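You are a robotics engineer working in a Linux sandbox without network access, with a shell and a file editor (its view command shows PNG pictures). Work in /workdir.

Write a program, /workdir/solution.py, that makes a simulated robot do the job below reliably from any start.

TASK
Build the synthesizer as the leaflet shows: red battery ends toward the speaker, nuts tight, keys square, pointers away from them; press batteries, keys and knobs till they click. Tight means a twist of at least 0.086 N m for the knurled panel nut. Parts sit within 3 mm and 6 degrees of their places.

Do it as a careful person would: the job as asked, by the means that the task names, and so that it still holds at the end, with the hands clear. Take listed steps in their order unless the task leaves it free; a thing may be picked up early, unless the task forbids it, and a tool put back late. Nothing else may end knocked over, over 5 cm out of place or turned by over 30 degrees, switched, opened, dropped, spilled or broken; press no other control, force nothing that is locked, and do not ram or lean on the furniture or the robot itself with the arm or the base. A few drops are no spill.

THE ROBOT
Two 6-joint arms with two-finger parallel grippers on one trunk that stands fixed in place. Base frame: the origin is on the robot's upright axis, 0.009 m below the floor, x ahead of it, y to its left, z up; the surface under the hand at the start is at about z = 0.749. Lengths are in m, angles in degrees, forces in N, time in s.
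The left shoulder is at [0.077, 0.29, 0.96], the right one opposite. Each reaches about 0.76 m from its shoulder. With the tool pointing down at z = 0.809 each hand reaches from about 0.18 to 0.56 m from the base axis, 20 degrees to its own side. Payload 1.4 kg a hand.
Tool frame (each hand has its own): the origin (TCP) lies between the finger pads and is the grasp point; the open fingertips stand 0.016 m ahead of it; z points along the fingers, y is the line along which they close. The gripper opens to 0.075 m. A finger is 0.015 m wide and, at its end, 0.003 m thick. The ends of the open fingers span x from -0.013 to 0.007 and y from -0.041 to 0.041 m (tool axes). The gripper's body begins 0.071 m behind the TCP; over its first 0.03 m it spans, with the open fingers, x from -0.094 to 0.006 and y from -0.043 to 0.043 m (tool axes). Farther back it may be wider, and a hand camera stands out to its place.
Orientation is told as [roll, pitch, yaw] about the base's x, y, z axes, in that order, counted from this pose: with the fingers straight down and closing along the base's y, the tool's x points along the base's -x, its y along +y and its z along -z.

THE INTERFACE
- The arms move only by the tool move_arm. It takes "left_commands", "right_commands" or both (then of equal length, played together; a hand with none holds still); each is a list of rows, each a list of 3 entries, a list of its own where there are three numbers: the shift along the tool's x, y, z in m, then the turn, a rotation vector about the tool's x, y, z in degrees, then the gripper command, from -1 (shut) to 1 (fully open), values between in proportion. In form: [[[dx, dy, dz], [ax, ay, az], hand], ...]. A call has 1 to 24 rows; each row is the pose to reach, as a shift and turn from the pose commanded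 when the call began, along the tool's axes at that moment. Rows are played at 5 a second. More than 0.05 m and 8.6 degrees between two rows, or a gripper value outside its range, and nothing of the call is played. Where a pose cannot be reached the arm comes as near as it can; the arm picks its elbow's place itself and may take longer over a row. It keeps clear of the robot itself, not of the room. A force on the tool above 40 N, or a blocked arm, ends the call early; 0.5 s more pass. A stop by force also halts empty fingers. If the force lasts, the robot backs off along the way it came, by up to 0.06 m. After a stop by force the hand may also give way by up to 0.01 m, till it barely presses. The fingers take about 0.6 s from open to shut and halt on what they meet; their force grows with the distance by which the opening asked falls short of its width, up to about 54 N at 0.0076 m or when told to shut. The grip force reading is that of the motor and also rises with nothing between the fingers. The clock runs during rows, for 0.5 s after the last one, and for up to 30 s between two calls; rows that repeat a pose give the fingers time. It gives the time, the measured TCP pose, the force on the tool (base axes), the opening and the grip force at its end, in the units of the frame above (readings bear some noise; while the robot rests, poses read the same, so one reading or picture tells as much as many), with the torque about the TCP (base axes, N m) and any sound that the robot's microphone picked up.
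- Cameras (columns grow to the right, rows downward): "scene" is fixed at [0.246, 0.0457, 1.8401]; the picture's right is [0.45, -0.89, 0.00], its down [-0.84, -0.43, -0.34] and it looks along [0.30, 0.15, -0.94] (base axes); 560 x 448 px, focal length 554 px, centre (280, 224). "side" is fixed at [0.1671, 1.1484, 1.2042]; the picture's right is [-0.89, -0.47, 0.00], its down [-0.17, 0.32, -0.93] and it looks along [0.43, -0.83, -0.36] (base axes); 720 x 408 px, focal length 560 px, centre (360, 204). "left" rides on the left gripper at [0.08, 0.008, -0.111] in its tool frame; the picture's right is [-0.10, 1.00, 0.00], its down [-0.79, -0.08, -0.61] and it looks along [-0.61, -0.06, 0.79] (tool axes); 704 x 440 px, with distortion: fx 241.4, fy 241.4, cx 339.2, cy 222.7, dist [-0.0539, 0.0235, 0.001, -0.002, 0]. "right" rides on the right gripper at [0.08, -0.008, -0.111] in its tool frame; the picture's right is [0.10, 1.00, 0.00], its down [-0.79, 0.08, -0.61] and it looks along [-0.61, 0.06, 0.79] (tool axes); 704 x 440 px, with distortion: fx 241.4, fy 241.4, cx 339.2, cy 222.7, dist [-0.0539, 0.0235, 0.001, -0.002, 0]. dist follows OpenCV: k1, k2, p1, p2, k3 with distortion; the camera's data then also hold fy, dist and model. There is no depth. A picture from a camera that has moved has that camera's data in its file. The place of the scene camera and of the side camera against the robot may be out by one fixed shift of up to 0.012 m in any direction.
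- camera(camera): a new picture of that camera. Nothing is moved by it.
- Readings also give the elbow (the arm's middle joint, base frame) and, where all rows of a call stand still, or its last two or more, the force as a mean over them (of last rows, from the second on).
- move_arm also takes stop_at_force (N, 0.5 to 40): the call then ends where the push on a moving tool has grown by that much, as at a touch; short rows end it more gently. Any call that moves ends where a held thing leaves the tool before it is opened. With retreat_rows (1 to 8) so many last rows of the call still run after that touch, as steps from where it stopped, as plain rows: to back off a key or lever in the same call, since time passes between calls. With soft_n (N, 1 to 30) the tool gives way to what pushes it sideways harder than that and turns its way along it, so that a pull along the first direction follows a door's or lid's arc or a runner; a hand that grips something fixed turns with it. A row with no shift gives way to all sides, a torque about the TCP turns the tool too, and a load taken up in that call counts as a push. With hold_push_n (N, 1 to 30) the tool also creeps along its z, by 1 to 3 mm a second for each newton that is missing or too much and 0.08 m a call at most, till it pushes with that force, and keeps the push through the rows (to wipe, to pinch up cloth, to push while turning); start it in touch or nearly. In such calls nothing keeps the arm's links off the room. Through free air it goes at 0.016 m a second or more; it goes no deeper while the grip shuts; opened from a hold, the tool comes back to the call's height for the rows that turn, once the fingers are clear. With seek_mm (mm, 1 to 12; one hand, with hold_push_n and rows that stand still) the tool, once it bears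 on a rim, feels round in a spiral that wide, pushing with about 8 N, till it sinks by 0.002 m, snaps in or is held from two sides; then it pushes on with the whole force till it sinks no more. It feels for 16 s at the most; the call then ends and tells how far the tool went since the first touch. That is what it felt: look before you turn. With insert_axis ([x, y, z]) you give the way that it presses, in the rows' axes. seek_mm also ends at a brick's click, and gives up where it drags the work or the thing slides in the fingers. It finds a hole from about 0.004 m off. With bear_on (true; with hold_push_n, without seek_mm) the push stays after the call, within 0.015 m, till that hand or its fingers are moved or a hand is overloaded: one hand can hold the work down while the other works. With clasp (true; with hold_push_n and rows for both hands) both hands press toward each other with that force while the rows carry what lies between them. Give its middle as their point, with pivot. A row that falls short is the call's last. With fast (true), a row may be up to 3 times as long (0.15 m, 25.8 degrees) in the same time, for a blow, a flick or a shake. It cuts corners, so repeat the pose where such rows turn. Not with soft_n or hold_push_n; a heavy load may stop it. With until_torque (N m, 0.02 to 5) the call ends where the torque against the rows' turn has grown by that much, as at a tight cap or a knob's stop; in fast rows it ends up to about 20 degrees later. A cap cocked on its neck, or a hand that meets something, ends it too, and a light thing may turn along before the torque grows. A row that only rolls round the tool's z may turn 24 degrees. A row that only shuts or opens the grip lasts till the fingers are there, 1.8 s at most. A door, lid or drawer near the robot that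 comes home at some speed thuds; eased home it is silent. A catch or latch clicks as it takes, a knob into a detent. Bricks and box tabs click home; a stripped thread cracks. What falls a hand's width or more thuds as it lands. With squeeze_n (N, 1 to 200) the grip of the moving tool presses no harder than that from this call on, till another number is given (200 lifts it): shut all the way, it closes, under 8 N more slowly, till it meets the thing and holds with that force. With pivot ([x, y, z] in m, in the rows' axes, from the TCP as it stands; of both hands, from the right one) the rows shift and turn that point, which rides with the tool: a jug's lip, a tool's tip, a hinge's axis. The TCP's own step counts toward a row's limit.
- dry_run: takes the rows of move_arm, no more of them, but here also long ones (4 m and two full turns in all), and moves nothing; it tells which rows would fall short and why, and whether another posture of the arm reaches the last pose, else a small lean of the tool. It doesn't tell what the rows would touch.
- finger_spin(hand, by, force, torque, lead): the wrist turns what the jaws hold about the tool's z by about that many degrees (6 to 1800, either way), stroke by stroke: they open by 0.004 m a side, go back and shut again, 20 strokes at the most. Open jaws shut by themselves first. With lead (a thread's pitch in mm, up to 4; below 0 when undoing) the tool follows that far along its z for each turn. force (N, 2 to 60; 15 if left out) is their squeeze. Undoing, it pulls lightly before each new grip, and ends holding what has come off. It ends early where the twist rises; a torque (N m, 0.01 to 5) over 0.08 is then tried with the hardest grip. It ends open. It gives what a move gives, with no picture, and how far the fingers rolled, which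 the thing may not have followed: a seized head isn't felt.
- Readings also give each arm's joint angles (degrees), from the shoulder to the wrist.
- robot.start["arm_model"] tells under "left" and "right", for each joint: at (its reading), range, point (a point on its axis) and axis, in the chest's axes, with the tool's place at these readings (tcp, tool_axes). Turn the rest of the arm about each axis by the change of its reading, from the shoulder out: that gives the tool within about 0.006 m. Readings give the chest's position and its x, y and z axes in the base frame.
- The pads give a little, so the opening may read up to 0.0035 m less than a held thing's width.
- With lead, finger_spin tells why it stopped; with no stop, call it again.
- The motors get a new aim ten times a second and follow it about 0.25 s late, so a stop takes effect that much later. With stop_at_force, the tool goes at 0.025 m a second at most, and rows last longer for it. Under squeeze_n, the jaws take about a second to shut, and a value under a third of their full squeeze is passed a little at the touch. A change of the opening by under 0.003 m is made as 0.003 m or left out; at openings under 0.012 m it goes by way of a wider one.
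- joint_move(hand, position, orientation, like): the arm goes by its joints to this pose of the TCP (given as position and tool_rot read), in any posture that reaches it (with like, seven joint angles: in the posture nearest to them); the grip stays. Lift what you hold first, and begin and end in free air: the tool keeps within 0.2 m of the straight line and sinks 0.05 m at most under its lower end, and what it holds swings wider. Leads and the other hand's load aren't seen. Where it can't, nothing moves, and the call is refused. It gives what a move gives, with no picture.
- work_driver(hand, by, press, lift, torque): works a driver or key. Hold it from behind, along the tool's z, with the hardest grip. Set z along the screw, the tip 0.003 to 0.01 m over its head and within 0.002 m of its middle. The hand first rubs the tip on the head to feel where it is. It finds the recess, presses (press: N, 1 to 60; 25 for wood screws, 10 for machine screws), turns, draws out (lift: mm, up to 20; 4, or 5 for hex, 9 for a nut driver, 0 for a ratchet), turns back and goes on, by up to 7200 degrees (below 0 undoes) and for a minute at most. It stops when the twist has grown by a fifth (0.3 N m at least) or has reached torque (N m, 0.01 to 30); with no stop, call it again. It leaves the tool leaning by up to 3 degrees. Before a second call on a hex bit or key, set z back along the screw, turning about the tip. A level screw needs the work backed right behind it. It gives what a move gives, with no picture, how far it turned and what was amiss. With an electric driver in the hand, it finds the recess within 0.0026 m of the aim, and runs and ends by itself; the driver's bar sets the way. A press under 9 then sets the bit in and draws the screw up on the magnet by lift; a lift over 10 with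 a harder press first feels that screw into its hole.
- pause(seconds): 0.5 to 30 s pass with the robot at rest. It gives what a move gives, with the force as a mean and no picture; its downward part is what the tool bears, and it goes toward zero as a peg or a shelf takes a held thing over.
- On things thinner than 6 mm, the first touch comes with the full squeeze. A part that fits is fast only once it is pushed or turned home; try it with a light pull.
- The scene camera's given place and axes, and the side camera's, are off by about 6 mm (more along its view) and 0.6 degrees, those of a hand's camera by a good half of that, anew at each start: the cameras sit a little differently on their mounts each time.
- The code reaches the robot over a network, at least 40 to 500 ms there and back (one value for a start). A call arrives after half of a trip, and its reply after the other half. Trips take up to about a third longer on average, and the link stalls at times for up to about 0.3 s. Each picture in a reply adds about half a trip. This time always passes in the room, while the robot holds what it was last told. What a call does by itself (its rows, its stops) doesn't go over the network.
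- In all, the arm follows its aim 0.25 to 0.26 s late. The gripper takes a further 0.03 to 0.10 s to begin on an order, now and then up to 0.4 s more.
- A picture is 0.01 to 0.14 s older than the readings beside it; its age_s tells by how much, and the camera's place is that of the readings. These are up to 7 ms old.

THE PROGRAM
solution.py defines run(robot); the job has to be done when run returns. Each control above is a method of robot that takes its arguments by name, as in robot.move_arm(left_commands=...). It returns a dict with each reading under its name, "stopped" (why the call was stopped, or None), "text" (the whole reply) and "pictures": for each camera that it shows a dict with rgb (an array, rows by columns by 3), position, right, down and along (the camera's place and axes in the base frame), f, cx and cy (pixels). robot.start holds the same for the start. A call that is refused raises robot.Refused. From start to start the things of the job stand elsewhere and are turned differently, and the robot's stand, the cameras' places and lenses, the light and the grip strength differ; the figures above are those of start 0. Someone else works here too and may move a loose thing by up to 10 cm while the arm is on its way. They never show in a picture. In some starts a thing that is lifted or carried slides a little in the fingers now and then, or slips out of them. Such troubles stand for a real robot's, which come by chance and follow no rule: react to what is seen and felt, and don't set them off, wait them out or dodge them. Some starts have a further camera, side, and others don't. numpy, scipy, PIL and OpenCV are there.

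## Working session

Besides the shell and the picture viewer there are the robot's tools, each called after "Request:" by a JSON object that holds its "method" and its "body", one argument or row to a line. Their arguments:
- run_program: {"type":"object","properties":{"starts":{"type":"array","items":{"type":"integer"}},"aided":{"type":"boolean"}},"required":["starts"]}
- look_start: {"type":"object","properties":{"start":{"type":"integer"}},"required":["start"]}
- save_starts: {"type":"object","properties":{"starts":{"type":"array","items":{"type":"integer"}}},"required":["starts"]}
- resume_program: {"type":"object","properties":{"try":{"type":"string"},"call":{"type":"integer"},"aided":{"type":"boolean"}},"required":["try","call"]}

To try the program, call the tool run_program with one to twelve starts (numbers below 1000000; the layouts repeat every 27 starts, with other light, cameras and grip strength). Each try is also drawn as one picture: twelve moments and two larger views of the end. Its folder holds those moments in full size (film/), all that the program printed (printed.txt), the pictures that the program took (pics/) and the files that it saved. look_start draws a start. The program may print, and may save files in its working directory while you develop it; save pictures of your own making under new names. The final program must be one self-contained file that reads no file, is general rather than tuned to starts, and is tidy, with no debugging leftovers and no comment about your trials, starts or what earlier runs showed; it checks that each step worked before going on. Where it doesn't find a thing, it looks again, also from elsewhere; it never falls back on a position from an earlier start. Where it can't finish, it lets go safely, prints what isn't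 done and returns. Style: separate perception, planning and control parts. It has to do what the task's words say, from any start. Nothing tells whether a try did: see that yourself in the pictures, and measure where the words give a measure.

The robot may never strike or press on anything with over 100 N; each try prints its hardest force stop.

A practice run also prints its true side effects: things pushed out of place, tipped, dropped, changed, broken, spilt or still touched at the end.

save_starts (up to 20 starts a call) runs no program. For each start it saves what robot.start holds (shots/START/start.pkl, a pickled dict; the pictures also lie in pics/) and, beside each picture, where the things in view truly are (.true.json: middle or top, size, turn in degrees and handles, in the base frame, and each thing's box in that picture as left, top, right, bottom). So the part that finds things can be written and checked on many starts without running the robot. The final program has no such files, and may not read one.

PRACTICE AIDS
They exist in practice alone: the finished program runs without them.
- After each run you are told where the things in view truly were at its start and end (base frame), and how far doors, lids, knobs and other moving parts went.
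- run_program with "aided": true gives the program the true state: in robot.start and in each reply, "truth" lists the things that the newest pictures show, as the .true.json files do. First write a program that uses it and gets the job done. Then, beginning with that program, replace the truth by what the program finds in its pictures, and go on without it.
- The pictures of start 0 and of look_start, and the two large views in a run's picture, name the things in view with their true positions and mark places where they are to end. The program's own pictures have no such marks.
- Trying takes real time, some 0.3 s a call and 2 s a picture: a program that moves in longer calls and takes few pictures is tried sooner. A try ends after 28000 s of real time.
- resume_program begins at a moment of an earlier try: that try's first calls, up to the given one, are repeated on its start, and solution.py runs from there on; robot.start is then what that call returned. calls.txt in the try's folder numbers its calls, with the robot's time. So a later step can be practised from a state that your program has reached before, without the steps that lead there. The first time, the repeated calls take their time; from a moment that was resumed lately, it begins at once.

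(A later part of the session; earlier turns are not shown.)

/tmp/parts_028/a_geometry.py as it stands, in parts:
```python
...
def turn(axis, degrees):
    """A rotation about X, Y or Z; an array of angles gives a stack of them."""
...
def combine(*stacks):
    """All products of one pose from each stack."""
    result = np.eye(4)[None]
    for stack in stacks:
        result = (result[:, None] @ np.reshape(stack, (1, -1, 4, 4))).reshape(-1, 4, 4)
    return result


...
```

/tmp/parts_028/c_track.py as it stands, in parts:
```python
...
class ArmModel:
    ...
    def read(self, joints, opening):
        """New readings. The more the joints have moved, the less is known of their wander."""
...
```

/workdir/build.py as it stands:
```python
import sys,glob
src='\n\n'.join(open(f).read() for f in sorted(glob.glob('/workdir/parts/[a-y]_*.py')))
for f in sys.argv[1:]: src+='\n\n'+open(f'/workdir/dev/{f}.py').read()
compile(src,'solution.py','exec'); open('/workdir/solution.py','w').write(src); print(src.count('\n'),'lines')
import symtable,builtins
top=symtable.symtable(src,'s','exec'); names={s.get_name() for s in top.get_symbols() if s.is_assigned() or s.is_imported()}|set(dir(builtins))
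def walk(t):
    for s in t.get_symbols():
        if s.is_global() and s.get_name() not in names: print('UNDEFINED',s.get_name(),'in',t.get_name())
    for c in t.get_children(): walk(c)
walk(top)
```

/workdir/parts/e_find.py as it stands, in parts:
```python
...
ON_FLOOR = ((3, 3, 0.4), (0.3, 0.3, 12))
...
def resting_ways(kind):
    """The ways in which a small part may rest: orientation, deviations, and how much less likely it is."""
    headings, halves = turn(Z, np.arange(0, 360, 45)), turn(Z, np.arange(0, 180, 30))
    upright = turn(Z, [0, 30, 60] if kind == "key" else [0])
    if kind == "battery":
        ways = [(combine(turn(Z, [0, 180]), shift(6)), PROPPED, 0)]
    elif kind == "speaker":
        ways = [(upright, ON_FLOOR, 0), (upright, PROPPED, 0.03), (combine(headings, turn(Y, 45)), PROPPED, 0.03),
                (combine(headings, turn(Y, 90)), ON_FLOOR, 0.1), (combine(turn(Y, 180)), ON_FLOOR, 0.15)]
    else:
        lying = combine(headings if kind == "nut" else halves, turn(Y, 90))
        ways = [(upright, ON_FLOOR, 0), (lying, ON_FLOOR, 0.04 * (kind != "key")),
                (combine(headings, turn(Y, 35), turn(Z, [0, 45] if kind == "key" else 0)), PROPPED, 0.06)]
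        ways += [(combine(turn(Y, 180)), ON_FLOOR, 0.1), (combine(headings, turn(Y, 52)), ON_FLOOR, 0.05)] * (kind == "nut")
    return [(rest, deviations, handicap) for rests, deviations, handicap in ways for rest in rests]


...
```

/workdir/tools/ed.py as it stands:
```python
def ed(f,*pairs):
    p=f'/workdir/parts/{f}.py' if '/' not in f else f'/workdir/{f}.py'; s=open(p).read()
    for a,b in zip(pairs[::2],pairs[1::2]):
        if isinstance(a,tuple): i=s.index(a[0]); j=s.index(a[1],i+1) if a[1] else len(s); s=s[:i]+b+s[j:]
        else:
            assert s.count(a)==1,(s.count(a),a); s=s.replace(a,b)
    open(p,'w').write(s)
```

```bash
cd /workdir && cat parts/f_plan.py parts/d_scene.py
```

```text
# =============================================================================
# Planning: which hand takes a part how, and whether it is set down on the way
# =============================================================================

JOINT_LOW, JOINT_HIGH = np.array([-100, -60, 27, -86, -86, -115]), np.array([100, 112, 160, 86, 86, 115])
# Corners of camera and gripper, and the wrist, as balls in the tool's frame: x, y, z, radius.
OUTERMOST = np.array([[102, 20, -136, 0], [102, -20, -136, 0], [-94, 43, -71, 0], [-94, -43, -71, 0], [-44, 0, -166, 28]])
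CHEST_FRONT = 175
INWARD_SWING = 67
TABLE_BEFORE_TRAYS = 150
WISHED_STATIONS = np.array([(300, 0), (400, 300), (400, -300)])
# How far off its seat the panel rests on top of the stems instead of sinking over them.
BETWEEN_HOLES = (-60, -12, 12, 60)
# How far the hand may tilt, camera down and camera up, as it stands a small part on the table.
FLATTEST = (-46, 38)
JAW_PLAY = 12
HOVER = 35

# grips: tool poses in the part's frame; eased: the same, no flatter than the table allows;
# clumsy: the further cost of fitting the part with that grip.
Grasps = namedtuple("Grasps", "grips eased width opening cost clumsy")
Move = namedtuple("Move", "cost side grasp goal final")


def pinches(places, width, cost=0.0, steepest=50, overlap=4.5, play=JAW_PLAY, clumsy=0.0):
    """Grasps that close along the y of each place, from all tilts about that line."""
    tilts = np.arange(-steepest, steepest + 1, 5 if steepest <= 60 else 10)
    grips, eased = (combine(places, turn(Y, angles), FINGERS_DOWN, shift(z=overlap - FINGERTIP))
                    for angles in (tilts, tilts if steepest <= 60 else tilts.clip(*FLATTEST)))
    toppling = np.interp(abs(tilts - tilts.clip(*FLATTEST)), [22, 32, 42, 52], [0, 2, 4, 8])
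    cost = np.add.outer(np.broadcast_to(cost, len(places)), (abs(tilts) - 45).clip(0) / 10 + toppling).ravel()
    width, opening, clumsy = (np.repeat(np.broadcast_to(value, len(places)), len(tilts))
                              for value in (width, min(width + play, 75), clumsy))
    return Grasps(grips, eased, width, opening, cost, clumsy)


@functools.cache
def grasps_for(kind):
    round_about, square, both_ways = (turn(Z, np.arange(0, 360, step)) for step in (15, 90, 180))
    if kind == "plinth":
        families = [pinches(combine(shift(HOLDERS[1] + 17, 0, 26.5), both_ways), 21, steepest=30)]
    elif kind == "battery":
        rolls = np.arange(-30, 31, 10)
        families = [pinches(combine(turn(X, rolls), shift(z=1), both_ways), 14, np.repeat(abs(rolls) / 15, 2)),
                    pinches(combine(shift(z=1), turn(Z, [90, 270])), 50, 3, clumsy=np.inf)]
    elif kind == "board":
        switches = combine(shift([-40, 0, 40], -14, 8.5), square)
        stems = combine(shift(*np.transpose(KEY_PLACES + list(KNOB_PLACES.values())), 17), round_about)
        families = [pinches(switches, 13.4, abs(switches[:, X, 3]) / 30, 55, clumsy=abs(switches[:, X, 3]) / 13),
                    pinches(stems, 6, 3 + abs(stems[:, X, 3]) / 15, 55, play=16, clumsy=3)]
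    elif kind == "panel":
        rolled = [shift(y=29 * np.sign(roll)) @ turn(X, roll) @ shift(y=-29 * np.sign(roll)) for roll in range(-8, 9, 4)]
        places = combine(shift(np.arange(-100, 101, 20), 0, 3), rolled, both_ways)
        flat = pinches(combine(shift(np.arange(-60, 61, 10), 0, 0.5), both_ways), 58, steepest=25, overlap=0)
        slant, off_centre = abs(flat.grips[:, Z, X]), abs(flat.grips[:, X, 3])
        off_floor = shift(z=5.6 * slant) @ flat.grips
        families = [pinches(places, 58, (places[:, X, 3] / 55) ** 2 + lean(places) / 4, 50, overlap=6),
                    flat._replace(grips=off_floor, eased=off_floor, cost=(2 + (off_centre / 40) ** 2) * (1 + 3 * slant))]
    elif kind == "speaker":
        families = [pinches(combine(shift(z=4.5), round_about), 40, steepest=150, overlap=2.5)]
    else:
        families = [pinches(square if kind == "key" else round_about, 17.5, steepest=150, overlap=2.5)]
    return joined(*families)


def grasps_at(part):
    """As a last resort, a small part is also taken from above however it lies, and the pads square it."""
    if part.kind not in ON_STEMS:
        return grasps_for(part.kind)
    rough = pinches(turn(Z, range(0, 360, 30)), 15, 40, overlap=2.5, play=22, clumsy=np.inf)
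    return joined(grasps_for(part.kind), rough._replace(grips=inv(part.pose) @ shift(*part.pose[:3, 3]) @ rough.grips))


def joined(*families):
    return Grasps(*(np.concatenate(field) for field in zip(*families)))


def shortlist(cost):
    """The cheapest few, and a sample of the others that aren't much dearer."""
    order = np.argsort(cost)
    others = order[30:][cost[order[30:]] < cost.min() + 7]
    return np.r_[order[:30], others[::len(others) // 30 + 1]]


def pick_out(grasps, which):
    return Grasps(*(field[which] for field in grasps))


class Planner:
    RELAY_COST, PROPPING_COST = 1.8, 2.5

    def __init__(self, scene):
        self.scene = scene
        self.obstructed = []

    def strain(self, side, tools):
        """How near tool poses bring an arm to its limits; inf where it can't go."""
        joints = self.scene.arms[side].reading_for(tools)
        room = np.nan_to_num(np.minimum(joints - JOINT_LOW, JOINT_HIGH - joints), nan=-1)
        room[..., 0] = np.minimum(room[..., 0], 3 * (INWARD_SWING + joints[..., 0] * np.sign(SHOULDERS[side][Y])))
        hindmost = (carry(inv(self.scene.arms[side].askew) @ tools, OUTERMOST[:, :3])[..., X] - OUTERMOST[:, 3]).min(-1)
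        cost = np.exp(-room.clip(0) / 10).sum(-1) + ((75 - joints[..., 2]).clip(0) / 30) ** 2
        return np.where((room.min(-1) > 0) & (hindmost > CHEST_FRONT), cost, np.inf)

    def crowding(self, tools, openings, without):
        """How near the open hand comes to things at these poses; inf where more than a fingertip would meet them."""
        points, room = hand_points(openings)
        gap = self.scene.gaps(carry(tools, points).reshape(-1, 3), 14, without).reshape(room.shape) - room
        cost = 0.05 * np.exp(-gap.clip(0) / 2).sum(1) + 10 * (0.3 - gap.min(1)).clip(0)
        return np.where(((gap < 0) & (room > 2)).any(1), np.inf, cost)

    def effort(self, side, places, grips, openings, without, steep):
        """The cost of holding a part with each grip (columns) at each place (rows)."""
        tools = combine(places, grips)
        cost = self.strain(side, tools) + (np.degrees(np.arccos(-tools[:, Z, Z].clip(-1, 1))) / steep) ** 2
        cost[tools[:, Z, Z] > -0.5] = np.inf
        able = np.isfinite(cost)
        cost[able] += self.crowding(tools[able], np.resize(openings, len(tools))[able], without)
        return cost.reshape(-1, len(grips))

    def free_room(self, without, over_low_things=False):
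        """A function that tells how far points lie from the nearest thing, tray rim or edge of the table."""
        cell, corner = 4, SEARCHED[0]

        def cells(points):
            return np.rint((points[..., :2] - corner) / cell).astype(np.int32)

        free = np.zeros(cells(SEARCHED[1])[::-1], np.uint8)
        rims = [carry(tray.pose @ shift(-ahead), tray.shape.solids[0].points)
                for ahead in (0, TABLE_BEFORE_TRAYS) for tray in self.scene.trays if tray.parent]
        cv2.fillConvexPoly(free, cv2.convexHull(cells(np.vstack(rims))), 1)
        for body in self.scene.known(without):
            for solid in body.shape.solids:
                is_floor = body.kind == "tray" and solid.colour != "pine"
                if not over_low_things or body.kind in LONG_KINDS and not is_floor:
                    cv2.drawContours(free, [cv2.convexHull(cells(carry(body.pose, solid.points)))], 0, 0, 1 if is_floor else -1)
        for points in self.obstructed:
            cv2.fillConvexPoly(free, cv2.convexHull(cells(points)), 0)
        room = cell * cv2.distanceTransform(np.pad(free[1:-1, 1:-1], 1), cv2.DIST_L2, 3).T
        return lambda points: room[tuple(np.moveaxis(cells(points).clip(0, np.subtract(room.shape, 1)), -1, 0))]

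    def spots(self, part, yaw, room):
        """Upright poses all over the table for a part with this yaw, and the room that each has around it."""
        x, y = np.mgrid[220:560:12, -420:620:12].reshape(2, -1)
        low, high = part.shape.points.min(0), part.shape.points.max(0)
        places = shift(x, y, self.scene.floor(np.c_[x, y], part) - low[Z]) @ turn(Z, yaw)
        footprint = itertools.product(*(np.linspace(a, b, 2 + int((b - a) / 25)) for a, b in zip(low[:2], high)), [0])
        return places, room(carry(places, list(footprint))).min(1)

    def stations(self, part, over_low_things=False):
        """Free poses to set a part down at, before either arm and between the two."""
        room, result = self.free_room(part, over_low_things), []
        for yaw in range(0, 360, 30):
            places, margin = self.spots(part, yaw, room)
            cost = norm(places[:, :2, 3] - WISHED_STATIONS[:, None], axis=2) + 4 * (45 - margin).clip(0) + 1000 * (margin < 16)
            result += [places[index] for index in np.unique(cost.argmin(1)) if margin[index] >= 16]
        return np.reshape([self.propped(part, place) for place in result] if over_low_things else result, (-1, 4, 4))

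    def propped(self, part, place):
        """A flat part's place, raised onto the highest thing under it."""
        slab = part.shape.solids[0].points
        tops = [carry(body.pose, body.shape.points)[:, Z].max() for body in self.scene.known(part) if body.kind not in LONG_KINDS
                and in_bounds(carry(inv(place), body.pose[:3, 3])[:, :2], slab[:, :2], body.shape.radius)[0]]
        return shift(z=max([*tops, *self.scene.floor(carry(place, slab), part)]) - place[Z, 3]) @ place

    def work_places(self):
        """Poses for the plinth, best first, at which both hands reach its parts and can stand over its studs."""
        plinth = self.scene.plinth
        room, options = self.free_room(plinth), []
        for yaw in range(-135, -44, 15):
            places, margin = self.spots(plinth, yaw, room)
            marks = carry(places, [[STUDS[0], 0, 0], [STUDS[1], 0, 0], [0, 0, 0]])[..., :2]
            left, right = (norm(marks - shoulder[:2], axis=2) for shoulder in SHOULDERS.values())
            cost = (10 * (np.minimum(left, right) - 420).clip(0).sum(1) + 3 * (left[:, 2] - 400).clip(0) + right[:, 2]
                    + 10 * (290 - marks[..., X]).clip(0).sum(1) + 6 * (45 - margin).clip(0) + 1000 * (margin < 16))
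            options.append((cost.min() + 2 * abs(yaw + 90), places[cost.argmin()]))
        options.sort(key=lambda option: option[0])
        return np.array([place for cost, place in options if cost < options[0][0] + 40])

    def next_move(self, part, goals, shunned=()):
        """The cheapest way to bring a part to one of its goals, or else to a station from which that is easier."""
        grasps = grasps_at(part)
        take, seat, moves = {}, {}, []
        steep = 22 if part.shape.radius > 20 else 14
        camera_heights = (grasps.grips @ self.scene.mounts["left"])[:, Z, 3]
        clumsy = grasps.clumsy + ((110 - camera_heights).clip(0) / 20) ** 2
        for side in SHOULDERS:
            take[side] = self.effort(side, part.pose, grasps.grips, grasps.opening, None, 45)[0] + grasps.cost
            for tool in shunned:
                take[side] += 4 * np.exp(-3 * ((part.pose @ grasps.grips - tool)[:, :3, :3] ** 2).sum((1, 2)))
            seat[side] = self.effort(side, shift(z=2) @ goals, grasps.grips, grasps.opening - 4, part, steep) + clumsy
            moves.append(self.cheapest(side, grasps, goals, take[side] + seat[side] + 5 * (lean(part.pose) > 15), True))
        if min(move.cost for move in moves) > self.RELAY_COST + 1:
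            moves += self.relays(part, grasps, take, {side: seat[side].min(0) + grasps.cost for side in SHOULDERS})
        return min(moves, key=lambda move: move.cost)

    def relays(self, part, grasps, take, finish):
        """Each hand's best move to a station, given what each grasp costs now and at the goal."""
        stations, board = self.stations(part), self.scene.board
        if lean(part.pose) > 45:
            stations = stations[self.scene.plinth.shape.distance(carry(inv(self.scene.plinth.pose), stations[:, :3, 3]), 99) > 70]
        if part is self.scene.panel:
            stations = np.vstack([stations, board.pose @ shift(BETWEEN_HOLES, 0, board.shape.points[:, Z].max())])
        level = len(stations)
        if part.kind in RESTS:
            stations = np.vstack([stations, self.stations(part, True)])
        if not len(stations):
            return
        onward = np.full(len(stations), 30.0)
        for side in SHOULDERS:
            best = shortlist(finish[side])
            retake = self.effort(side, stations, grasps.grips[best], grasps.opening[best], part, 45)
            onward = np.minimum(onward, (retake + finish[side][best]).min(1))
        onward[level:] += self.PROPPING_COST
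        for side in SHOULDERS:
            best = shortlist(take[side])
            lay = self.effort(side, stations, grasps.eased[best], grasps.opening[best], part, 60)
            total = take[side][best] + lay + onward[:, None] + self.RELAY_COST
            yield self.cheapest(side, pick_out(grasps, best), stations, total, False)

    def cost_from(self, place, part, goals):
        """What the next move would cost if the part lay at that place."""
        was, part.local = part.local, inv(part.parent.pose) @ place
        cost = self.next_move(part, goals).cost
        part.local = was
        return cost

    def set_aside(self, part, taken):
        """Where a held part goes after a setback: back where it was taken, or a flat one to the handiest free place."""
        if part.kind in RESTS:
            stations = self.stations(part)
            cost = self.effort(taken.side, stations, taken.grasp.grips[None], taken.grasp.opening, part, 60)
            if np.isfinite(cost).any():
                return taken._replace(goal=stations[cost.argmin()])
        return taken

    def drag(self, part, goals, distance):
        """How a corner of the shut fingertips, set into a hole, draws the panel off the plinth's side, or else nearer and round.

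        The cost is mostly that of the move that follows.
        """
        plinth, holes, moves = self.scene.plinth, np.array([(*hole, 3) for hole in [*KEY_PLACES, *KNOB_PLACES.values()]]), []
        hemmed_in = plinth.shape.distance(carry(inv(plinth.pose) @ part.pose, holes * [1.8, 2.1, 0]), 20).min() < 12
        for side, shoulder in SHOULDERS.items():
            if hemmed_in:
                edge = -np.sign((inv(part.pose) @ plinth.pose)[Y, 3])
                step, used = shift(y=15 * edge), abs(holes[:, X]) < 30
            else:
                end, edge = unit(carry(inv(part.pose), shoulder)[0, :2])
                step = shift(distance * end, distance * edge) @ turn(Z, 8.5 * np.tanh(6 * end * edge))
                used = holes[:, X] * np.sign(end) > 50
            swung = part.pose @ np.array([np.eye(4), step, step @ step])
            places = combine(shift(*holes[used].T), turn(Z, range(0, 360, 15)))
            touches = pinches(places, 0, 4 * (places[:, Y, 3] * edge > 0), overlap=0, play=0)
            touches = touches._replace(grips=touches.grips @ shift(5.3 * np.sign(touches.grips[:, Z, X].round(3))))
            cost = self.effort(side, swung[:2], touches.grips, 0, part, 60).sum(0) + touches.cost
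            after = min(self.cost_from(swung[1], part, goals), self.cost_from(swung[2], part, goals) + 1.5, 30)
            moves.append(self.cheapest(side, touches, swung[1:], 0.3 * cost[None] + after, False))
        return min(moves, key=lambda move: move.cost)

    def fingertips_on(self, part):
        """How shut fingertips best stand on the top of a part."""
        top = shift(*part.pose[:2, 3], carry(part.pose, part.shape.solids[0].points)[:, Z].max())[None]
        touches = pinches(turn(Z, range(0, 360, 15)), 0, steepest=20, overlap=-1.5, play=0)
        moves = []
        for side, shoulder in SHOULDERS.items():
            askew = abs(wrapped(heading(-touches.grips[:, :3, X]) - heading(top[0, :3, 3] - shoulder)))
            cost = self.effort(side, top, touches.grips, 0, part, 10) + askew / 60 + norm(top[0, :3, 3] - shoulder) / 200
            moves.append(self.cheapest(side, touches, top, cost, True))
        return min(moves, key=lambda move: move.cost)

    def beside(self, side, tool, height):
        """A tool pose near this one at which a long load, that much higher, doesn't hide the plinth from the camera."""
        across = self.scene.plinth.pose[:3, Y]
        offsets = np.outer([55, 40, -55, -40, 25, -25, 0], across) * (-1 if across @ tool[:3, X] > 0.3 else 1)
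        tools = shift(*offsets.T) @ tool
        return tools[np.argmin(self.strain(side, shift(z=height) @ tools).clip(0, 9) + np.arange(len(tools)) / 2)]

    def vantage(self, side, target, swing, slant):
        """A tool pose from which the camera sees a point well, about that far aside and off the vertical; and its cost."""
        height = max(self.scene.table.pose[Z, 3] + 100, target[Z] + 65)
        above = shift(*target[:2], height) @ turn(Z, heading(target - SHOULDERS[side]))
        x, y = np.mgrid[-240:61:20, -100:101:20].reshape(2, -1)
        tools = combine(above, shift(x, y), turn(Z, range(-80, 81, 20)), turn(Y, range(-40, 9, 8)), FINGERS_DOWN)
        tools = np.vstack([tools, combine(above, shift(x, y), turn(Y, [-30, -15]), turn(Z, [-45, 45]), FINGERS_DOWN)])
        cameras = tools @ self.scene.mounts[side]
        seen = carry(inv(cameras), target)[:, 0]
        wanted = (above @ turn(Z, swing) @ turn(Y, -slant))[:3, Z]
        cost = (self.strain(side, tools) + norm(seen, axis=1) / 100 + 3 * norm(unit(cameras[:, :3, 3] - target) - wanted, axis=1)
                + 2 * norm(unit(seen)[:, :2] - [0, -0.35], axis=1) + 20 * (abs(unit(seen)[:, Y] + 0.36) - 0.16).clip(0))
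        return cost.min(), tools[cost.argmin()]

    @staticmethod
    def cheapest(side, grasps, places, cost, final):
        place, grasp = np.unravel_index(cost.argmin(), cost.shape)
        return Move(cost[place, grasp], side, pick_out(grasps, grasp), places[place], final)
def read_tool(reply, side):
    """The tool's pose as the motors read it."""
    rotation = Rotation.from_euler("xyz", reply[side + "_tool_rot"], degrees=True).as_matrix()
    return pose(rotation, np.multiply(reply[side + "_position"], 1000)) @ FINGERS_DOWN


Shot = namedtuple("Shot", "side picture joints opening")
View = namedtuple("View", "picture camera")
FAINTLY_SEEN, CLEARLY_SEEN = 0.28, 0.42


class Scene:
    """All that is known about the arms, their cameras and the things on the table."""
    TABLE_HEIGHT = 743

    def __init__(self, start):
        self.belief = belief = Belief()
        self.arms = {side: ArmModel(belief, side) for side in SHOULDERS}
        self.mounts, self.cameras, self.fingers = {}, {}, {}
        self.table = Body(belief, "table").put(None, shift(z=self.TABLE_HEIGHT), doubt((0, 0, 10), 0))
        self.trays = [Body(belief, side + " tray", tray_shape(side)) for side in SHOULDERS]
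        self.plinth = Body(belief, "plinth", plinth_shape())
        self.batteries = [Body(belief, "battery", battery_shape()) for _ in HOLDERS]
        self.speaker = Body(belief, "speaker", speaker_shape())
        self.board = Body(belief, "circuit board", board_shape())
        self.panel = Body(belief, "front panel", panel_shape())
        self.nuts = [Body(belief, "nut", nut_shape()) for _ in STUDS]
        self.knobs = [Body(belief, colour + " knob", knob_shape(colour)) for colour in KNOB_PLACES]
        self.keys = [Body(belief, "key", key_shape()) for _ in KEY_PLACES]
        self.parts = [self.plinth, *self.batteries, self.speaker, self.board, self.panel,
                      *self.nuts, *self.knobs, *self.keys]
        self.readings = start
        self.catch_up()
        for side, arm in self.arms.items():
            self.mounts[side] = inv(read_tool(start, side)) @ Picture(start["pictures"][side]).reported
            self.cameras[side] = Body(belief, "camera").put(arm, self.mounts[side], doubt((2, 2, 4), 0.25))
            self.fingers[side] = Body(belief, "fingers").put(arm, np.eye(4), doubt(0.3, 0.1))

    def catch_up(self):
        """Sets the arms' models to the latest readings."""
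        for side, arm in self.arms.items():
            arm.read(solve_joints(side, read_tool(self.readings, side)), 1000 * self.readings[side + "_opening"])

    def shot(self, side, data):
        picture = Picture(data)
        joints = solve_joints(side, picture.reported @ inv(self.mounts[side]))
        return Shot(side, picture, joints, self.arms[side].opening)

    def recall(self, shot):
        """Sets the arm's model to the moment of a shot; gives the picture with the camera's pose."""
        self.arms[shot.side].read(shot.joints, shot.opening)
        return View(shot.picture, self.cameras[shot.side].pose)

    def mask_gripper(self, shot):
        shot.picture.covered[:] = 0
        shot.picture.cover(finger_shape(round(shot.opening)), inv(self.cameras[shot.side].local))

    def known(self, without=None):
        """The things whose place is known, save one and what it carries."""
        return [body for body in self.trays + self.parts if body.parent and without not in (body, body.parent)]

    def layers(self):
        """The plinth and the long parts on it, topmost first."""
        return [body for body in (self.panel, self.board) if body.parent is self.plinth] + [self.plinth]

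    def floor(self, points, without=None):
        """The height of the table, or of the long things on it, at each point."""
        points = np.c_[points[:, :2], np.full(len(points), self.table.pose[Z, 3])]
        above = points.mean(0) + 1e5 * UP
        placed = [(body.shape, shift(*-above) @ body.pose) for body in self.known(without) if body.kind in LONG_KINDS]
        depth, _ = trace(placed, points - above)
        return points[:, Z] + 1e5 * (1 - np.minimum(depth, 1))

    def gaps(self, points, most, without=None):
        """How far each point lies from the nearest known thing, up to most."""
        result = np.minimum(points[:, Z] - self.table.pose[Z, 3], most)
        for body in self.known(without):
            near = np.flatnonzero(in_bounds(points, carry(body.pose, body.shape.points), most))
            result[near] = np.minimum(result[near], body.shape.distance(carry(inv(body.pose), points[near]), most))
        return result

    def occupied(self, points, radius):
        """Whether a known small part lies that near to each point, or just under it."""
        middles = [body.pose[:3, 3] for body in self.known() if body.kind not in LONG_KINDS]
        offsets = np.reshape(middles, (-1, 3)) - points[..., None, :]
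        return ((norm(offsets[..., :2], axis=-1) < radius) & (abs(offsets[..., Z]) < 22)).any(-1)

    def beyond_trays(self, points):
        """Whether each point lies farther out than the tray next to it, as the leaflet with its drawings does."""
        offsets = np.array([carry(inv(tray.pose), points) for tray in self.trays if tray.parent] or [0 * points])
        return np.choose(norm(offsets, axis=2).argmin(0), offsets[..., X]) > 175

    def placed(self, camera, without):
        """The shapes around, with their views in a camera."""
        return [(body.shape, inv(camera) @ body.pose) for body in self.known() if body is not without]

    def measure(self, shot, body):
        """Fits a body to a shot; a fit far from what was expected scores less."""
        camera = self.cameras[shot.side]
        expected, _, spread = self.belief.expect(camera, body)
        fit = locate(shot.picture, body.shape, self.placed(camera.pose, body), expected, spread)
        return fit._replace(score=fit.score and fit.score / (1 + (self.belief.surprise(camera, body, fit) / 7) ** 4))

    def track(self, shot, body, least=CLEARLY_SEEN, share=0.0, leeway=None):
        """Corrects all estimates by a body's edges in a shot; gives the fit, or None if it isn't seen there.

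        The leeway is how far the body may have moved; that is granted only where it fits clearly better.
        """
        fit = self.measure(shot, body)
        if leeway is not None:
            movable = self.plinth if body in self.layers() else body
            movable.loosen(leeway)
            elsewhere = self.measure(shot, body)
            if elsewhere.score > max(fit.score + 0.1, CLEARLY_SEEN) and elsewhere.share > max(0.7 * fit.share, share, 0.15):
                fit = elsewhere
            else:
                movable.loosen(-leeway)
        if fit.score < least or fit.share < share:
            return None
        self.belief.fuse(self.cameras[shot.side], body, fit)
        return fit

    def track_fingers(self, shot):
        """Finds how the camera sits on its hand from the fingers' outline."""
        self.fingers[shot.side].shape = finger_shape(shot.opening)
        return self.track(shot, self.fingers[shot.side], 0.6)
```

```bash
cd /workdir && cat parts/g_control.py; cat dev/job.py dev/verdict.py; cat tools/ed.py tools/tri.sh tools/ctx.sh tools/lf.sh
```

```text
# =============================================================================
# Control: moving one arm
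# =============================================================================

class Setback(Exception):
    """A step has not worked; the job looks again and tries anew."""


class Displaced(Setback):
    """The plinth has been moved."""


class Lost(Exception):
    """The job can't go on."""


class Arm:
    """The joints are soft and stick, so fine moves carry a small, fading shake that works them loose."""
    FRICTION = np.array([0.3, 0.75, -0.55, 0.35, 0.45, 0.35])
    STIFFNESS = np.array([80, 80, 80, 10, 10, 5])
    TRAVEL_HEIGHT = 95
    STRETCHED_ELBOW = 62

    def __init__(self, robot, scene, side, team):
        self.robot, self.scene, self.side, self.team = robot, scene, side, team
        self.model = scene.arms[side]
        self.aim, self.aim_known = self.model.reading, False
        self.droop = np.array([0, 0, -0.2, 0.1, -0.05, 0])
        self.opening = 75
        self.load = None
        self.snapped = False

    def tool_at(self, joints):
        return joint_frames(self.side, joints)[-1]

    def order(self, control, **arguments):
        try:
            reply = self.scene.readings = control(**arguments)
        except self.robot.Refused as refusal:
            raise Setback(str(refusal)) from refusal
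        self.scene.catch_up()
        self.snapped |= any(sound in str(reply.get("heard")) for sound in ("snap", "click"))
        if reply["stopped"]:
            for arm in self.team.values():
                arm.aim, arm.aim_known = arm.model.reading, False
            raise Setback(reply["stopped"])

    def play(self, path, **options):
        """Plays joint angles, one set to a row."""
        for first in range(0, len(path), 24):
            batch, start = path[first:first + 24], self.tool_at(self.aim)
            twists = [twist_between(start, self.tool_at(joints)) for joints in batch]
            rows = [[(t[:3] / 1000).tolist(), np.degrees(t[3:]).tolist(), self.opening / 37.5 - 1] for t in twists]
            self.order(self.robot.move_arm, **{self.side + "_commands": rows}, **options)
            self.aim = batch[-1]

    def steps(self, waypoints, mm=40, degrees=7):
        """The way from the present aim through the waypoints, cut into rows."""
        path = []
        for start, end in zip([self.aim, *waypoints], waypoints):
            tools = [self.tool_at(joints) for joints in np.linspace(start, end, 5)]
            twists = np.array([twist_between(a, b) for a, b in zip(tools, tools[1:])])
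            count = 4 * max(norm(twists[:, :3], axis=1).max() / mm, np.degrees(norm(twists[:, 3:], axis=1)).max() / degrees)
            path += list(np.linspace(start, end, int(np.ceil(count - 1e-3)) + 1)[1:])
        return path

    def raised(self, joints, mm):
        """Joint angles for the tool that much higher; at full stretch the shoulder lifts it."""
        higher = solve_joints(self.side, shift(z=mm) @ self.tool_at(joints))
        if ((higher > JOINT_LOW - 1) & (higher < JOINT_HIGH + 1)).all():
            return higher
        reach = norm((self.tool_at(joints)[:3, 3] - SHOULDERS[self.side])[:2])
        return joints - np.eye(6)[1] * np.degrees(mm / reach)

    def aloft(self, joints):
        """The same posture, raised till hand and load pass over everything."""
        points = hand_points(75)[0]
        if self.load:
            points = np.vstack([points, carry(self.load.local, self.load.shape.points)])
        lowest = carry(self.model.askew @ self.tool_at(joints + self.model.errors[0]), points)[:, Z].min()
        return self.raised(joints, max(self.scene.table.pose[Z, 3] + self.TRAVEL_HEIGHT - lowest, 0))

    def jump(self, joints):
        """A move in free air that needs no knowledge of the present aim."""
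        tool = self.tool_at(joints)
        angles = Rotation.from_matrix((tool @ FINGERS_DOWN)[:3, :3]).as_euler("xyz", degrees=True)
        self.order(self.robot.joint_move, hand=self.side, position=(tool[:3, 3] / 1000).tolist(),
                   orientation=angles.tolist())
        self.aim, self.aim_known = joints, True

    def travel(self, joints):
        """Up, across and down."""
        if not self.aim_known:
            self.play(self.steps([self.raised(self.aloft(self.aim), 20)]))
            self.jump(self.aim)
        across = np.linspace(self.aim, joints, 2 + int(abs(joints - self.aim).max() / 25))
        self.play(self.steps([self.aloft(between) for between in across] + [joints]) + [joints])
        fell_short = "short by" in self.scene.readings["text"]
        self.aim_known = abs(self.aim - self.model.reading).max() < 4 and not fell_short
        if fell_short:
            with contextlib.suppress(Setback):
                self.jump(joints)

    def hover(self, tool, height=HOVER):
        self.travel(self.raised(self.joints_for(tool), height))

    def lift(self, mm):
        self.play(self.steps([self.raised(self.aim, mm)], 12))

    def joints_for(self, tool):
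        joints = self.model.reading_for(tool)
        if not np.isfinite(joints).all():
            raise Setback("out of reach")
        return joints + self.droop

    def shaken(self, path, strength=2.5):
        sizes = np.r_[np.full(len(path), strength), np.linspace(3, 0.8, 12), 0]
        rows = path + (path or [self.aim])[-1:] * 13
        return list(rows + np.outer(sizes * (-1) ** np.arange(len(rows), 0, -1), self.FRICTION))

    def ease(self, tool, mm=8):
        """A slow, shaken move; gives by how much the tool has missed its aim."""
        self.play(self.shaken(self.steps([self.joints_for(tool)], mm, 2)))
        if any(words in self.scene.readings["text"] for words in ("leant on", "robot's body")):
            self.aim_known = False
            raise Setback("something is in the arm's way")
        return self.model.pose[:3, 3] - tool[:3, 3]

    def settle(self, tool, within=0.6):
        """Brings the tool to a pose in free air, and learns how far the joints droop there."""
        for _ in range(3):
            miss = self.ease(tool)
            self.droop += 0.25 * (self.aim - self.model.reading - self.droop)
            if norm(miss) < within:
                break

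    def reach(self, tool):
        """Brings the tool to a pose close to things, making up for what it misses by; gives the last miss.

        A stretched arm ends each move some mm off by chance, shaken or not, so it is only nudged till it is there.
        """
        bias, misses = np.zeros(3), [self.ease(tool)]
        for slack in np.linspace(1, 1.8, 14):
            miss, heights = misses[-1], np.array(misses)[-3:, Z]
            arrived = norm(miss[:2]) < 1.3 * slack and abs(miss[Z] + 0.4) < 1.6 * slack
            if arrived or len(misses) > 2 and heights.min() > 1 and np.ptp(heights) < 0.8:
                break
            bias = (bias - 0.5 * miss.clip(-4, 4)).clip(-7, 7)
            if self.aim[2] < self.STRETCHED_ELBOW:
                self.play([self.joints_for(shift(*bias) @ tool)])
            else:
                self.ease(shift(*bias) @ tool)
            misses.append(self.model.pose[:3, 3] - tool[:3, 3])
        return misses[-1]

    def open_to(self, opening):
        self.opening, self.load = opening, None
        self.play([self.aim] * 2)

    def grip(self, squeeze):
        """Shuts the jaws and gives their opening. A part that shifts as they close may stop the call."""
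        self.opening, joints = 0, self.aim
        try:
            self.play([joints] * 2, squeeze_n=squeeze)
        except Setback:
            self.play([joints] * 4, squeeze_n=squeeze)
        return self.model.opening

    def yielding(self, force):
        """How far the joints give way while the fingertips push with this force."""
        frames = joint_frames(self.side, self.model.reading)
        tip = carry(frames[-1], [0, 0, FINGERTIP])[0]
        return np.degrees(np.r_[force, np.cross(tip, force)] @ joint_twists(frames) / 1000 / self.STIFFNESS)

    def press(self, forces):
        """Pushes down harder and harder till something snaps home, and eases off again."""
        touching = self.model.reading + self.droop
        for force in forces:
            if not self.snapped:
                self.play(self.steps([touching + self.yielding(-force * UP)], 6, 3))
        self.play(self.steps([touching], 12, 4))

    def rub(self, tool, inner, outer):
        """Rubs the load around a pose in a widening spiral, bearing down lightly."""
        bearing = self.yielding(-2.5 * UP)
        offsets = turn(Z, np.arange(24) * 30)[:, :3, X] * np.linspace(inner, outer, 24)[:, None]
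        path = [self.joints_for(shift(*offset) @ tool) + bearing for offset in offsets]
        self.play(self.shaken(path)[:23] + path[-1:])

    def pull(self, start, end):
        """Draws the fingertips from one pose to another while they bear down, leading them till they are there."""
        bearing, way, begun = self.yielding(-3 * UP), (end - start)[:3, 3], self.model.pose
        self.play(self.steps([self.joints_for(start) + bearing], 6, 2))
        for lead in range(-8, 25, 4):
            self.play(self.shaken(self.steps([self.joints_for(shift(*lead * unit(way)) @ end) + bearing], 3, 2), 1))
            if (self.model.pose - begun)[:3, 3] @ unit(way) > norm(way) - 3:
                break
        self.play(self.steps([self.model.reading + self.droop], 12, 4))

    def wind(self, path):
        """Turns what the jaws hold along a path, leading the joints by their friction; tells whether it resisted."""
        try:
            self.play(list(path + 0.8 * abs(self.FRICTION) * np.tanh(np.gradient(path, axis=0) / 0.15))[1:], until_torque=0.11)
        except Setback:
            return True
        return False

    def wrench(self, joints, twist):
        """Turns on clockwise in small steps; tells whether the wrist came to bear this twist, friction aside."""
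        self.play([joints] * 2, squeeze_n=200)
        for _ in range(10):
            self.play([self.aim + 0.7 * np.eye(6)[5]] * 2)
            if np.radians((self.aim - self.model.reading - self.FRICTION)[5]) * self.STIFFNESS[5] > twist:
                return True
        return False
_job_run=_final_run
def _ypr(T): return Rotation.from_matrix(T[:3,:3]).as_euler('ZYX',True).round(1)
def _true(b):
    c=[t for t in _TR[0] or [] if b.name in t['name']]
    if not c or not b.parent: return ''
    t=min(c,key=lambda t:norm(tpose(t)[:3,3]-b.pose[:3,3])); return f"[true d {(b.pose[:3,3]-tpose(t)[:3,3]).round(1)} yaw {wrapped(heading(b.pose[:,0])-t['yaw']):.1f} tilt {t['tilt']}]"
_TR=[None]; _SPY=[None]; _A=[None]
def _body(b): return f"{b.name} in {getattr(b.parent,'name',getattr(b.parent,'side',None))} {b.local[:3,3].round(1)} {_ypr(b.local)}"
def _fmt(a):
    if isinstance(a,Body): return a.name
    if isinstance(a,Move): return f"Move({a.cost:.1f} {a.side} w{a.grasp.width:.0f} t{180-lean(a.grasp.grips):.0f} x{a.grasp.grips[0,3]:.0f} {'final' if a.final else 'relay'} to {a.goal[:3,3].round()} {heading(a.goal[:,0]):.0f})"
    if isinstance(a,(bool,np.bool_,int,str)): return str(a)
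    if isinstance(a,float): return f'{a:.1f}'
    if isinstance(a,np.ndarray) and a.ndim==1: return str(a.round(1))
    return ''
def _wrap(cls,name,pre=False,post=None):
    f=getattr(cls,name)
    def g(self,*a,**k):
        if pre: log(f'> {name}',*map(_fmt,a),f"#{_SPY[0].n} t{_SPY[0].last['time']:.0f}")
        try: r=f(self,*a,**k)
        except (Setback,Lost) as e:
            if not hasattr(e,'seen'): e.seen=1; log('!!',name,type(e).__name__,e,f'#{_SPY[0].n}')
            raise
        if post: log(f'   {name}',_fmt(r),post(self,*a))
        return r
    setattr(cls,name,g)
def _after_survey(self): return ''.join(f'\n      {_body(b)} {_true(b)}' for b in self.scene.trays+self.scene.parts)
for _n in ('bring_plinth','install'): _wrap(Assembly,_n,True)
_wrap(Assembly,'plan')
def sits(kind,miss,proud,_f=sits):
    r=_f(kind,miss,proud); import sys; p=sys._getframe(1).f_locals['part']; log(f'   sits {r} {rel(np.eye(4),miss).round(1)} {_true(p)}'); return r
_wrap(Assembly,'amiss',True)
for _n in ('pick','lay','drag','fit','push_home','tighten','recover'): _wrap(Hands,_n,True,(lambda *a:'') if _n in('fit','push_home') else None)
_wrap(Hands,'see_load',post=lambda s,arm,shot:rel(np.eye(4),arm.load.local@s.taken_from.grasp.grips).round(1))
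_wrap(Lookout,'survey',True,_after_survey)
_wrap(Lookout,'inspect',True,lambda s,p,*a:_body(p)+_true(p))
_wrap(Finder,'long_thing',post=lambda s,b,*a:_body(b))
def _rub(self,tool,a,b,_f=Arm.rub):
    _f(self,tool,a,b); log('   rub',(self.model.pose-tool)[:3,3].round(1))
Arm.rub=_rub
_wrap(Arm,'grip',post=lambda *a:'')
_wrap(Arm,'press',post=lambda s,f:f'snapped {s.snapped}')
_wrap(Arm,'wrench',post=lambda s,*a:f"lag {(s.aim-s.model.reading)[5]:.1f} T {s.scene.readings[s.side+'_ft_torque']}")
def _ease(self,tool,mm=8,_f=Arm.ease):
    r=_f(self,tool,mm)
    import sys; L=sys._getframe(1).f_locals
    if mm<8 or norm(r)>2: log('   ease',mm,r.round(1),f"o{L['offset']}" if 'offset' in L else '')
    return r
Arm.ease=_ease
_CAP=4300
def _track(self,shot,body,*a,_f=Scene.track,**k):
    r=_f(self,shot,body,*a,**k); import sys
    if body.kind!='fingers' and sys._getframe(1).f_code.co_name not in('views','follow','long_thing'):
        f=r or self.measure(shot,body); log(f"     see #{_SPY[0].n} {body.kind} {'' if r else 'NO '}{f.score:.2f}/{f.share:.2f}")
    return r
Scene.track=_track
def _sight(self,part,views,count,near,rise,_f=Finder.sightings):
    r=_f(self,part,views,count,near,rise); log('     sight',part.name,round(rise),*[f'{s.score:.2f}@{s.place[0,3]:.0f},{s.place[1,3]:.0f},t{lean(s.place):.0f}' for s in sorted(r,key=lambda s:-s.score)[:count+1]]); return r
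Finder.sightings=_sight
def _init(self,robot,_f=Assembly.__init__): _A[0]=self; _f(self,robot)
Assembly.__init__=_init
_SF=[]
def _shot(s,side,d,_f=Scene.shot):
    if not _SF: _SF.append(open('states.pkl','wb'))
    names={id(b):i for i,b in enumerate(s.belief.members)}
    pickle.dump((_SPY[0].n,[s.belief.covariance]+[(names.get(id(b.parent)),b.local) if hasattr(b,'local') else (b.errors,b.reading,b.opening) for b in s.belief.members]),_SF[0]); _SF[0].flush()
    return _f(s,side,d)
Scene.shot=_shot
def _install(self,part,seat,*a,_f=Assembly.install):
    try: _f(self,part,seat,*a)
    except Lost:
        if part.kind not in('nut','knob','key'): raise
        log('!! SKIPPED',part.name); print('SKIPPED',part.name); self.to_do.remove(part); part.parent=part.parent or self.scene.table
Assembly.install=_install; Assembly.ATTEMPTS=8
def main(robot):
    _SPY[0]=robot; cam=robot.camera
    def camera(**k):
        if robot.last['time']>_CAP: raise KeyError('TIME')
        r=cam(**k); _TR[0]=r.get('truth'); return r
    robot.camera=camera
    _job_run(robot); log('LEFT',len(_A[0].to_do))
def _verdict():
    seen={}
    for t in _TL[-4:]:
        P=[x for x in t or [] if 'panel' in x['name'] and 'nut' not in x['name']]
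        for x in t if P else []:
            p=carry(inv(tpose(P[0])),np.multiply(x['centre'],1000))[0]; k='K' if 'knob' in x['name'] else 'k' if 'key' in x['name'] else 'n' if 'nut' in x['name'] else ''
            if abs(p[0])<130 and abs(p[1])<30 and p[2]>0 and k: seen[(k,round(p[0]/20))]=(wrapped(x['yaw']-P[0]['yaw'],{'K':360,'k':90,'n':1}[k]),p[2])
    return ' '.join(f'{k[0]}{v[0]:+.0f}/{v[1]:.0f}' for k,v in sorted(seen.items()))
_TL=[]
def _shoot(self,arm,_f=Lookout.shoot):
    r=_f(self,arm); _TL.append(_TR[0]); return r
Lookout.shoot=_shoot
def _amiss(self,*a,_f=Assembly.amiss):
    r=_f(self,*a); log('VERDICT',_verdict()); return r
Assembly.amiss=_amiss
def ed(f,*pairs):
    p=f'/workdir/parts/{f}.py' if '/' not in f else f'/workdir/{f}.py'; s=open(p).read()
    for a,b in zip(pairs[::2],pairs[1::2]):
        if isinstance(a,tuple): i=s.index(a[0]); j=s.index(a[1],i+1) if a[1] else len(s); s=s[:i]+b+s[j:]
        else:
            assert s.count(a)==1,(s.count(a),a); s=s.replace(a,b)
    open(p,'w').write(s)
#!/bin/bash
cd /workdir; for d in runs/$1*; do echo "== ${d#runs/} $(tail -1 $d/log.txt | cut -d' ' -f5-)"; grep -a '^!!\|^> survey\|^> push_home\|^Trace' $d/log.txt | tail -n +2 | sed 's/ Setback//; s/stopped in row.*the held thing left.*measured one/DROP/; s/ t[0-9]*$//; s/^!! //; s/^> //' | cut -c1-110 | tr '\n' ';'; echo; done
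#!/bin/bash
# ctx.sh RUN [before] [after] [width]: the steps around each setback or repeated survey
/workdir/tools/lg.sh $1 'install' 3000 9000 | sed -E 's/#[0-9]+ (panel|board|plinth) 0\...\/[01]\...; //g; s/ move_arm [0-9.]*//g; s/(grip 1[456]\.. ; ){3,}/grips; /g' | grep -a -B${2:-2} -A${3:-1} '^!!\|^> survey' | cut -c1-${4:-330}
#!/bin/bash
# lf.sh RUN FROM NLINES WIDTH : like lg.sh without sightings and settles
/workdir/tools/lg.sh $1 "$2" 2000 9000 | sed -E 's/#[0-9]+ (panel|board|plinth|nut|knob|key|battery|speaker) 0\...\/[01]\...; //g; s/#[0-9]+ (board|plinth) NO [^;]*; //g; s/e8 [^;]*; //g; s/(see_load [^;]*; )+(see_load [^;]*; )/\2/g; s/see_load/L/g; s/(grip 1[456]\.. ; ){3,}/grips; /g; s/ move_arm [0-9.]*//g; s/the torque grew[^;]*;[^;]*;/TORQUE;/g; s/(sits True [^;]*; )sits (True|False)[^;]*;/\1\2;/g; s/ to \[[0-9. -]*\] -90\)/)/; s/ #([0-9]+) t[0-9]+;/ #\1;/; s/\["(left|right) hand out of reach[^]]*\]/OOR/g' | grep -av '^> install' | head -${3:-60} | cut -c1-${4:-400}
```

```bash
cd /workdir && python - <<'E'
exec(open('tools/ed.py').read())
ed('e_find', "(combine(headings, turn(Y, 52)), ON_FLOOR, 0.05)", "(combine(headings, turn(Y, 52)), ON_FLOOR, 0.11)")
E
python build.py log job verdict; cat tools/lg.sh; tools/ctx.sh 031_start142 4 3 500 | tail -40
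```

```text
2405 lines
#!/bin/bash
# lg.sh RUN FROMPATTERN NLINES WIDTH : compact log
sed -n "/$2/,\$p" /workdir/runs/$1/log.txt | grep -av '^      [a-z]' | grep -av 'NO 0.../0.0[0-4]' | sed 's/^ *//; s/  */ /g; s/\[ /[/g; s/ \]/]/g; s/^see //; s/true d /T/; s/ tilt / t/; s/ yaw / y/; s/^ease /e/; s/^inspect [a-z ]* in /in /' | awk '/^sits False/{ if (p ~ /^in table/ && $0 ~ /[0-9][0-9][0-9]\./) next} {p=$0} /^(>|!!|cpu|Trace|LEFT)/{printf "\n"} {printf "%s; ", $0}' | grep -av '^> recover' | head -${3:-60} | cut -c1-${4:-520}

> install battery #68 t156; 
> inspect battery #68 t156; sight battery 0 0.76@434,356,t0 0.12@435,371,t37; in table [433.9 356.3 16.2] [54.6 0.4 -0.][T[-7.1 -3.7 5.9] y-0.4 t9]; 
> pick battery Move(0.3 left w14 t0 x0 final to [289. 153. 765.] -90) #74 t168; #76 battery NO 0.00/0.89; 
!! pick Setback the battery isn't where it was #76; 
> inspect battery #78 t175; sight battery 0 0.60@505,391,t1 -0.02@440,356,t0; sight battery 0 0.72@504,390,t0 -0.02@367,309,t0; in table [503.8 390.4 16.1] [53.3 -0.1 0.][T[-6.2 -2.6 6.2] y0.3 t9]; 
> pick battery Move(3.9 left w14 t10 x-2 final to [289. 152. 766.] -90) #90 t202; #92 battery 0.65/0.89; #95 battery 0.78/0.88; grip 13.0 ; 
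> fit battery Move(3.9 left w14 t10 x-2 final to [289. 152. 766.] -90) #98 t222; #105 battery 0.83/0.47; see_load True [0.4 -0.1 -0.9 -0. -0.7 -0.1]; e2 [0.9 -0. 6.6] o0; # 108 ['heard: snap']; press snapped True; fit True ; 
--
> fit key Move(0.9 right w18 t0 x0 final to [276. 83. 799.] -179) #738 t1905; e8 [-0. -0.2 -4.1] ; e8 [-1.3 -0.9 -1.3] ; #744 key 0.53/0.50; see_load True [-2.6 0.1 -1.4 0.3 12.5 0.1]; e2 [-0.6 1.3 4.] o0; # 748 ["right hand out of reach, approached as far as the arm can: row 4 (row 4: the arm would meet the robot's body; short by 0.006 m and 1.0 degrees)"]; # 749 ["right hand out of reach, approached as far as the arm can: row 1 (row 1: the arm would meet the robot's body; short by 0.005 m and 
> install key #799 t2084; 
> inspect key #799 t2084; sight key 0 0.63@515,-201,t0 -0.08@546,-208,t90; in table [515.2 -200.7 14.3] [-2.5 -0. -0.1][T[-6.8 -6.7 4.2] y89.5 t0]; 
> pick key Move(0.5 right w18 t0 x0 final to [276. 43. 799.] -89) #807 t2098; #809 key 0.71/0.45; e8 [-31.2 -15. -17.4] ; e8 [-30.7 -14.8 -17.] ; e8 [-29.2 -13.2 -16.8] ; #813 key 0.68/0.40; e8 [-29.3 -13.7 -1.9] ; e8 [-30.1 -15.5 -2.2] ; e8 [-25.6 -13.3 -3.1] ; e8 [-26.9 -15.8 -3.9] ; e8 [-26.7 -15.8 -4.5] ; 
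!! pick Setback the fingers don't get around the key #828; 
> inspect key #830 t2147; sight key 0 0.59@550,-197,t0 0.17@516,-200,t90; sight key 0 0.64@552,-196,t0 0.13@543,-194,t90; in table [551.8 -195.8 14.4] [-1.2 -0.3 -0.][T[-8.2 -6.8 4.2] y89.8 t0]; 
> pick key Move(1.2 right w18 t0 x0 final to [272. 48. 799.] -180) #843 t2176; #846 key 0.63/0.82; # 847 the force on the tool passed its limit at 40 N (the readings []; 
!! pick Setback stopped in row 4 (right hand): the force on the tool passed its limit at 40 N (the readings are from after the stop); the commanded pose is now the measured one #847; 
> inspect key #849 t2191; sight key 0 0.47@551,-196,t90 0.10@609,-264,t0; in table [550.8 -195.9 17.1] [-39.1 89.9 -39.6][T[-8.2 -6.9 3.9] y50.9 t90]; 
> pick key Move(17.7 right w18 t100 x-12 relay to [436. -204. 750.] -30) #859 t2210; #861 key NO 0.34/1.00; 
!! pick Setback the key isn't where it was #861; 
> inspect key #863 t2217; sight key 0 0.43@551,-196,t90 0.36@551,-196,t90; sight key 51; in table [550.8 -195.8 17.] [-18.2 89.8 -18.8][T[-8.2 -6.8 3.9] y71.8 t90]; 
> pick key Move(21.2 right w18 t120 x-10 relay to [436. -204. 750.] -30) #871 t2233; #873 key 0.53/1.00; e8 [-2.4 -2.1 -18.] ; e8 [-1.7 -1.4 -17.4] ; e8 [-4.7 -1.4 -17.5] ; #877 key 0.49/1.00; e8 [-0.1 -1.8 -1.9] ; e8 [0.9 -1.1 -2.9] ; grip 17.3 ; 
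> lay key Move(21.2 right w18 t120 x-10 relay to [436. -204. 750.] -30) #881 t2259; #883 key 0.76/0.52; see_load True [0.5 0.5 -1.7 0.7 3.1 -0.8]; e5 [-1.5 -2. 0.4] ; 
```

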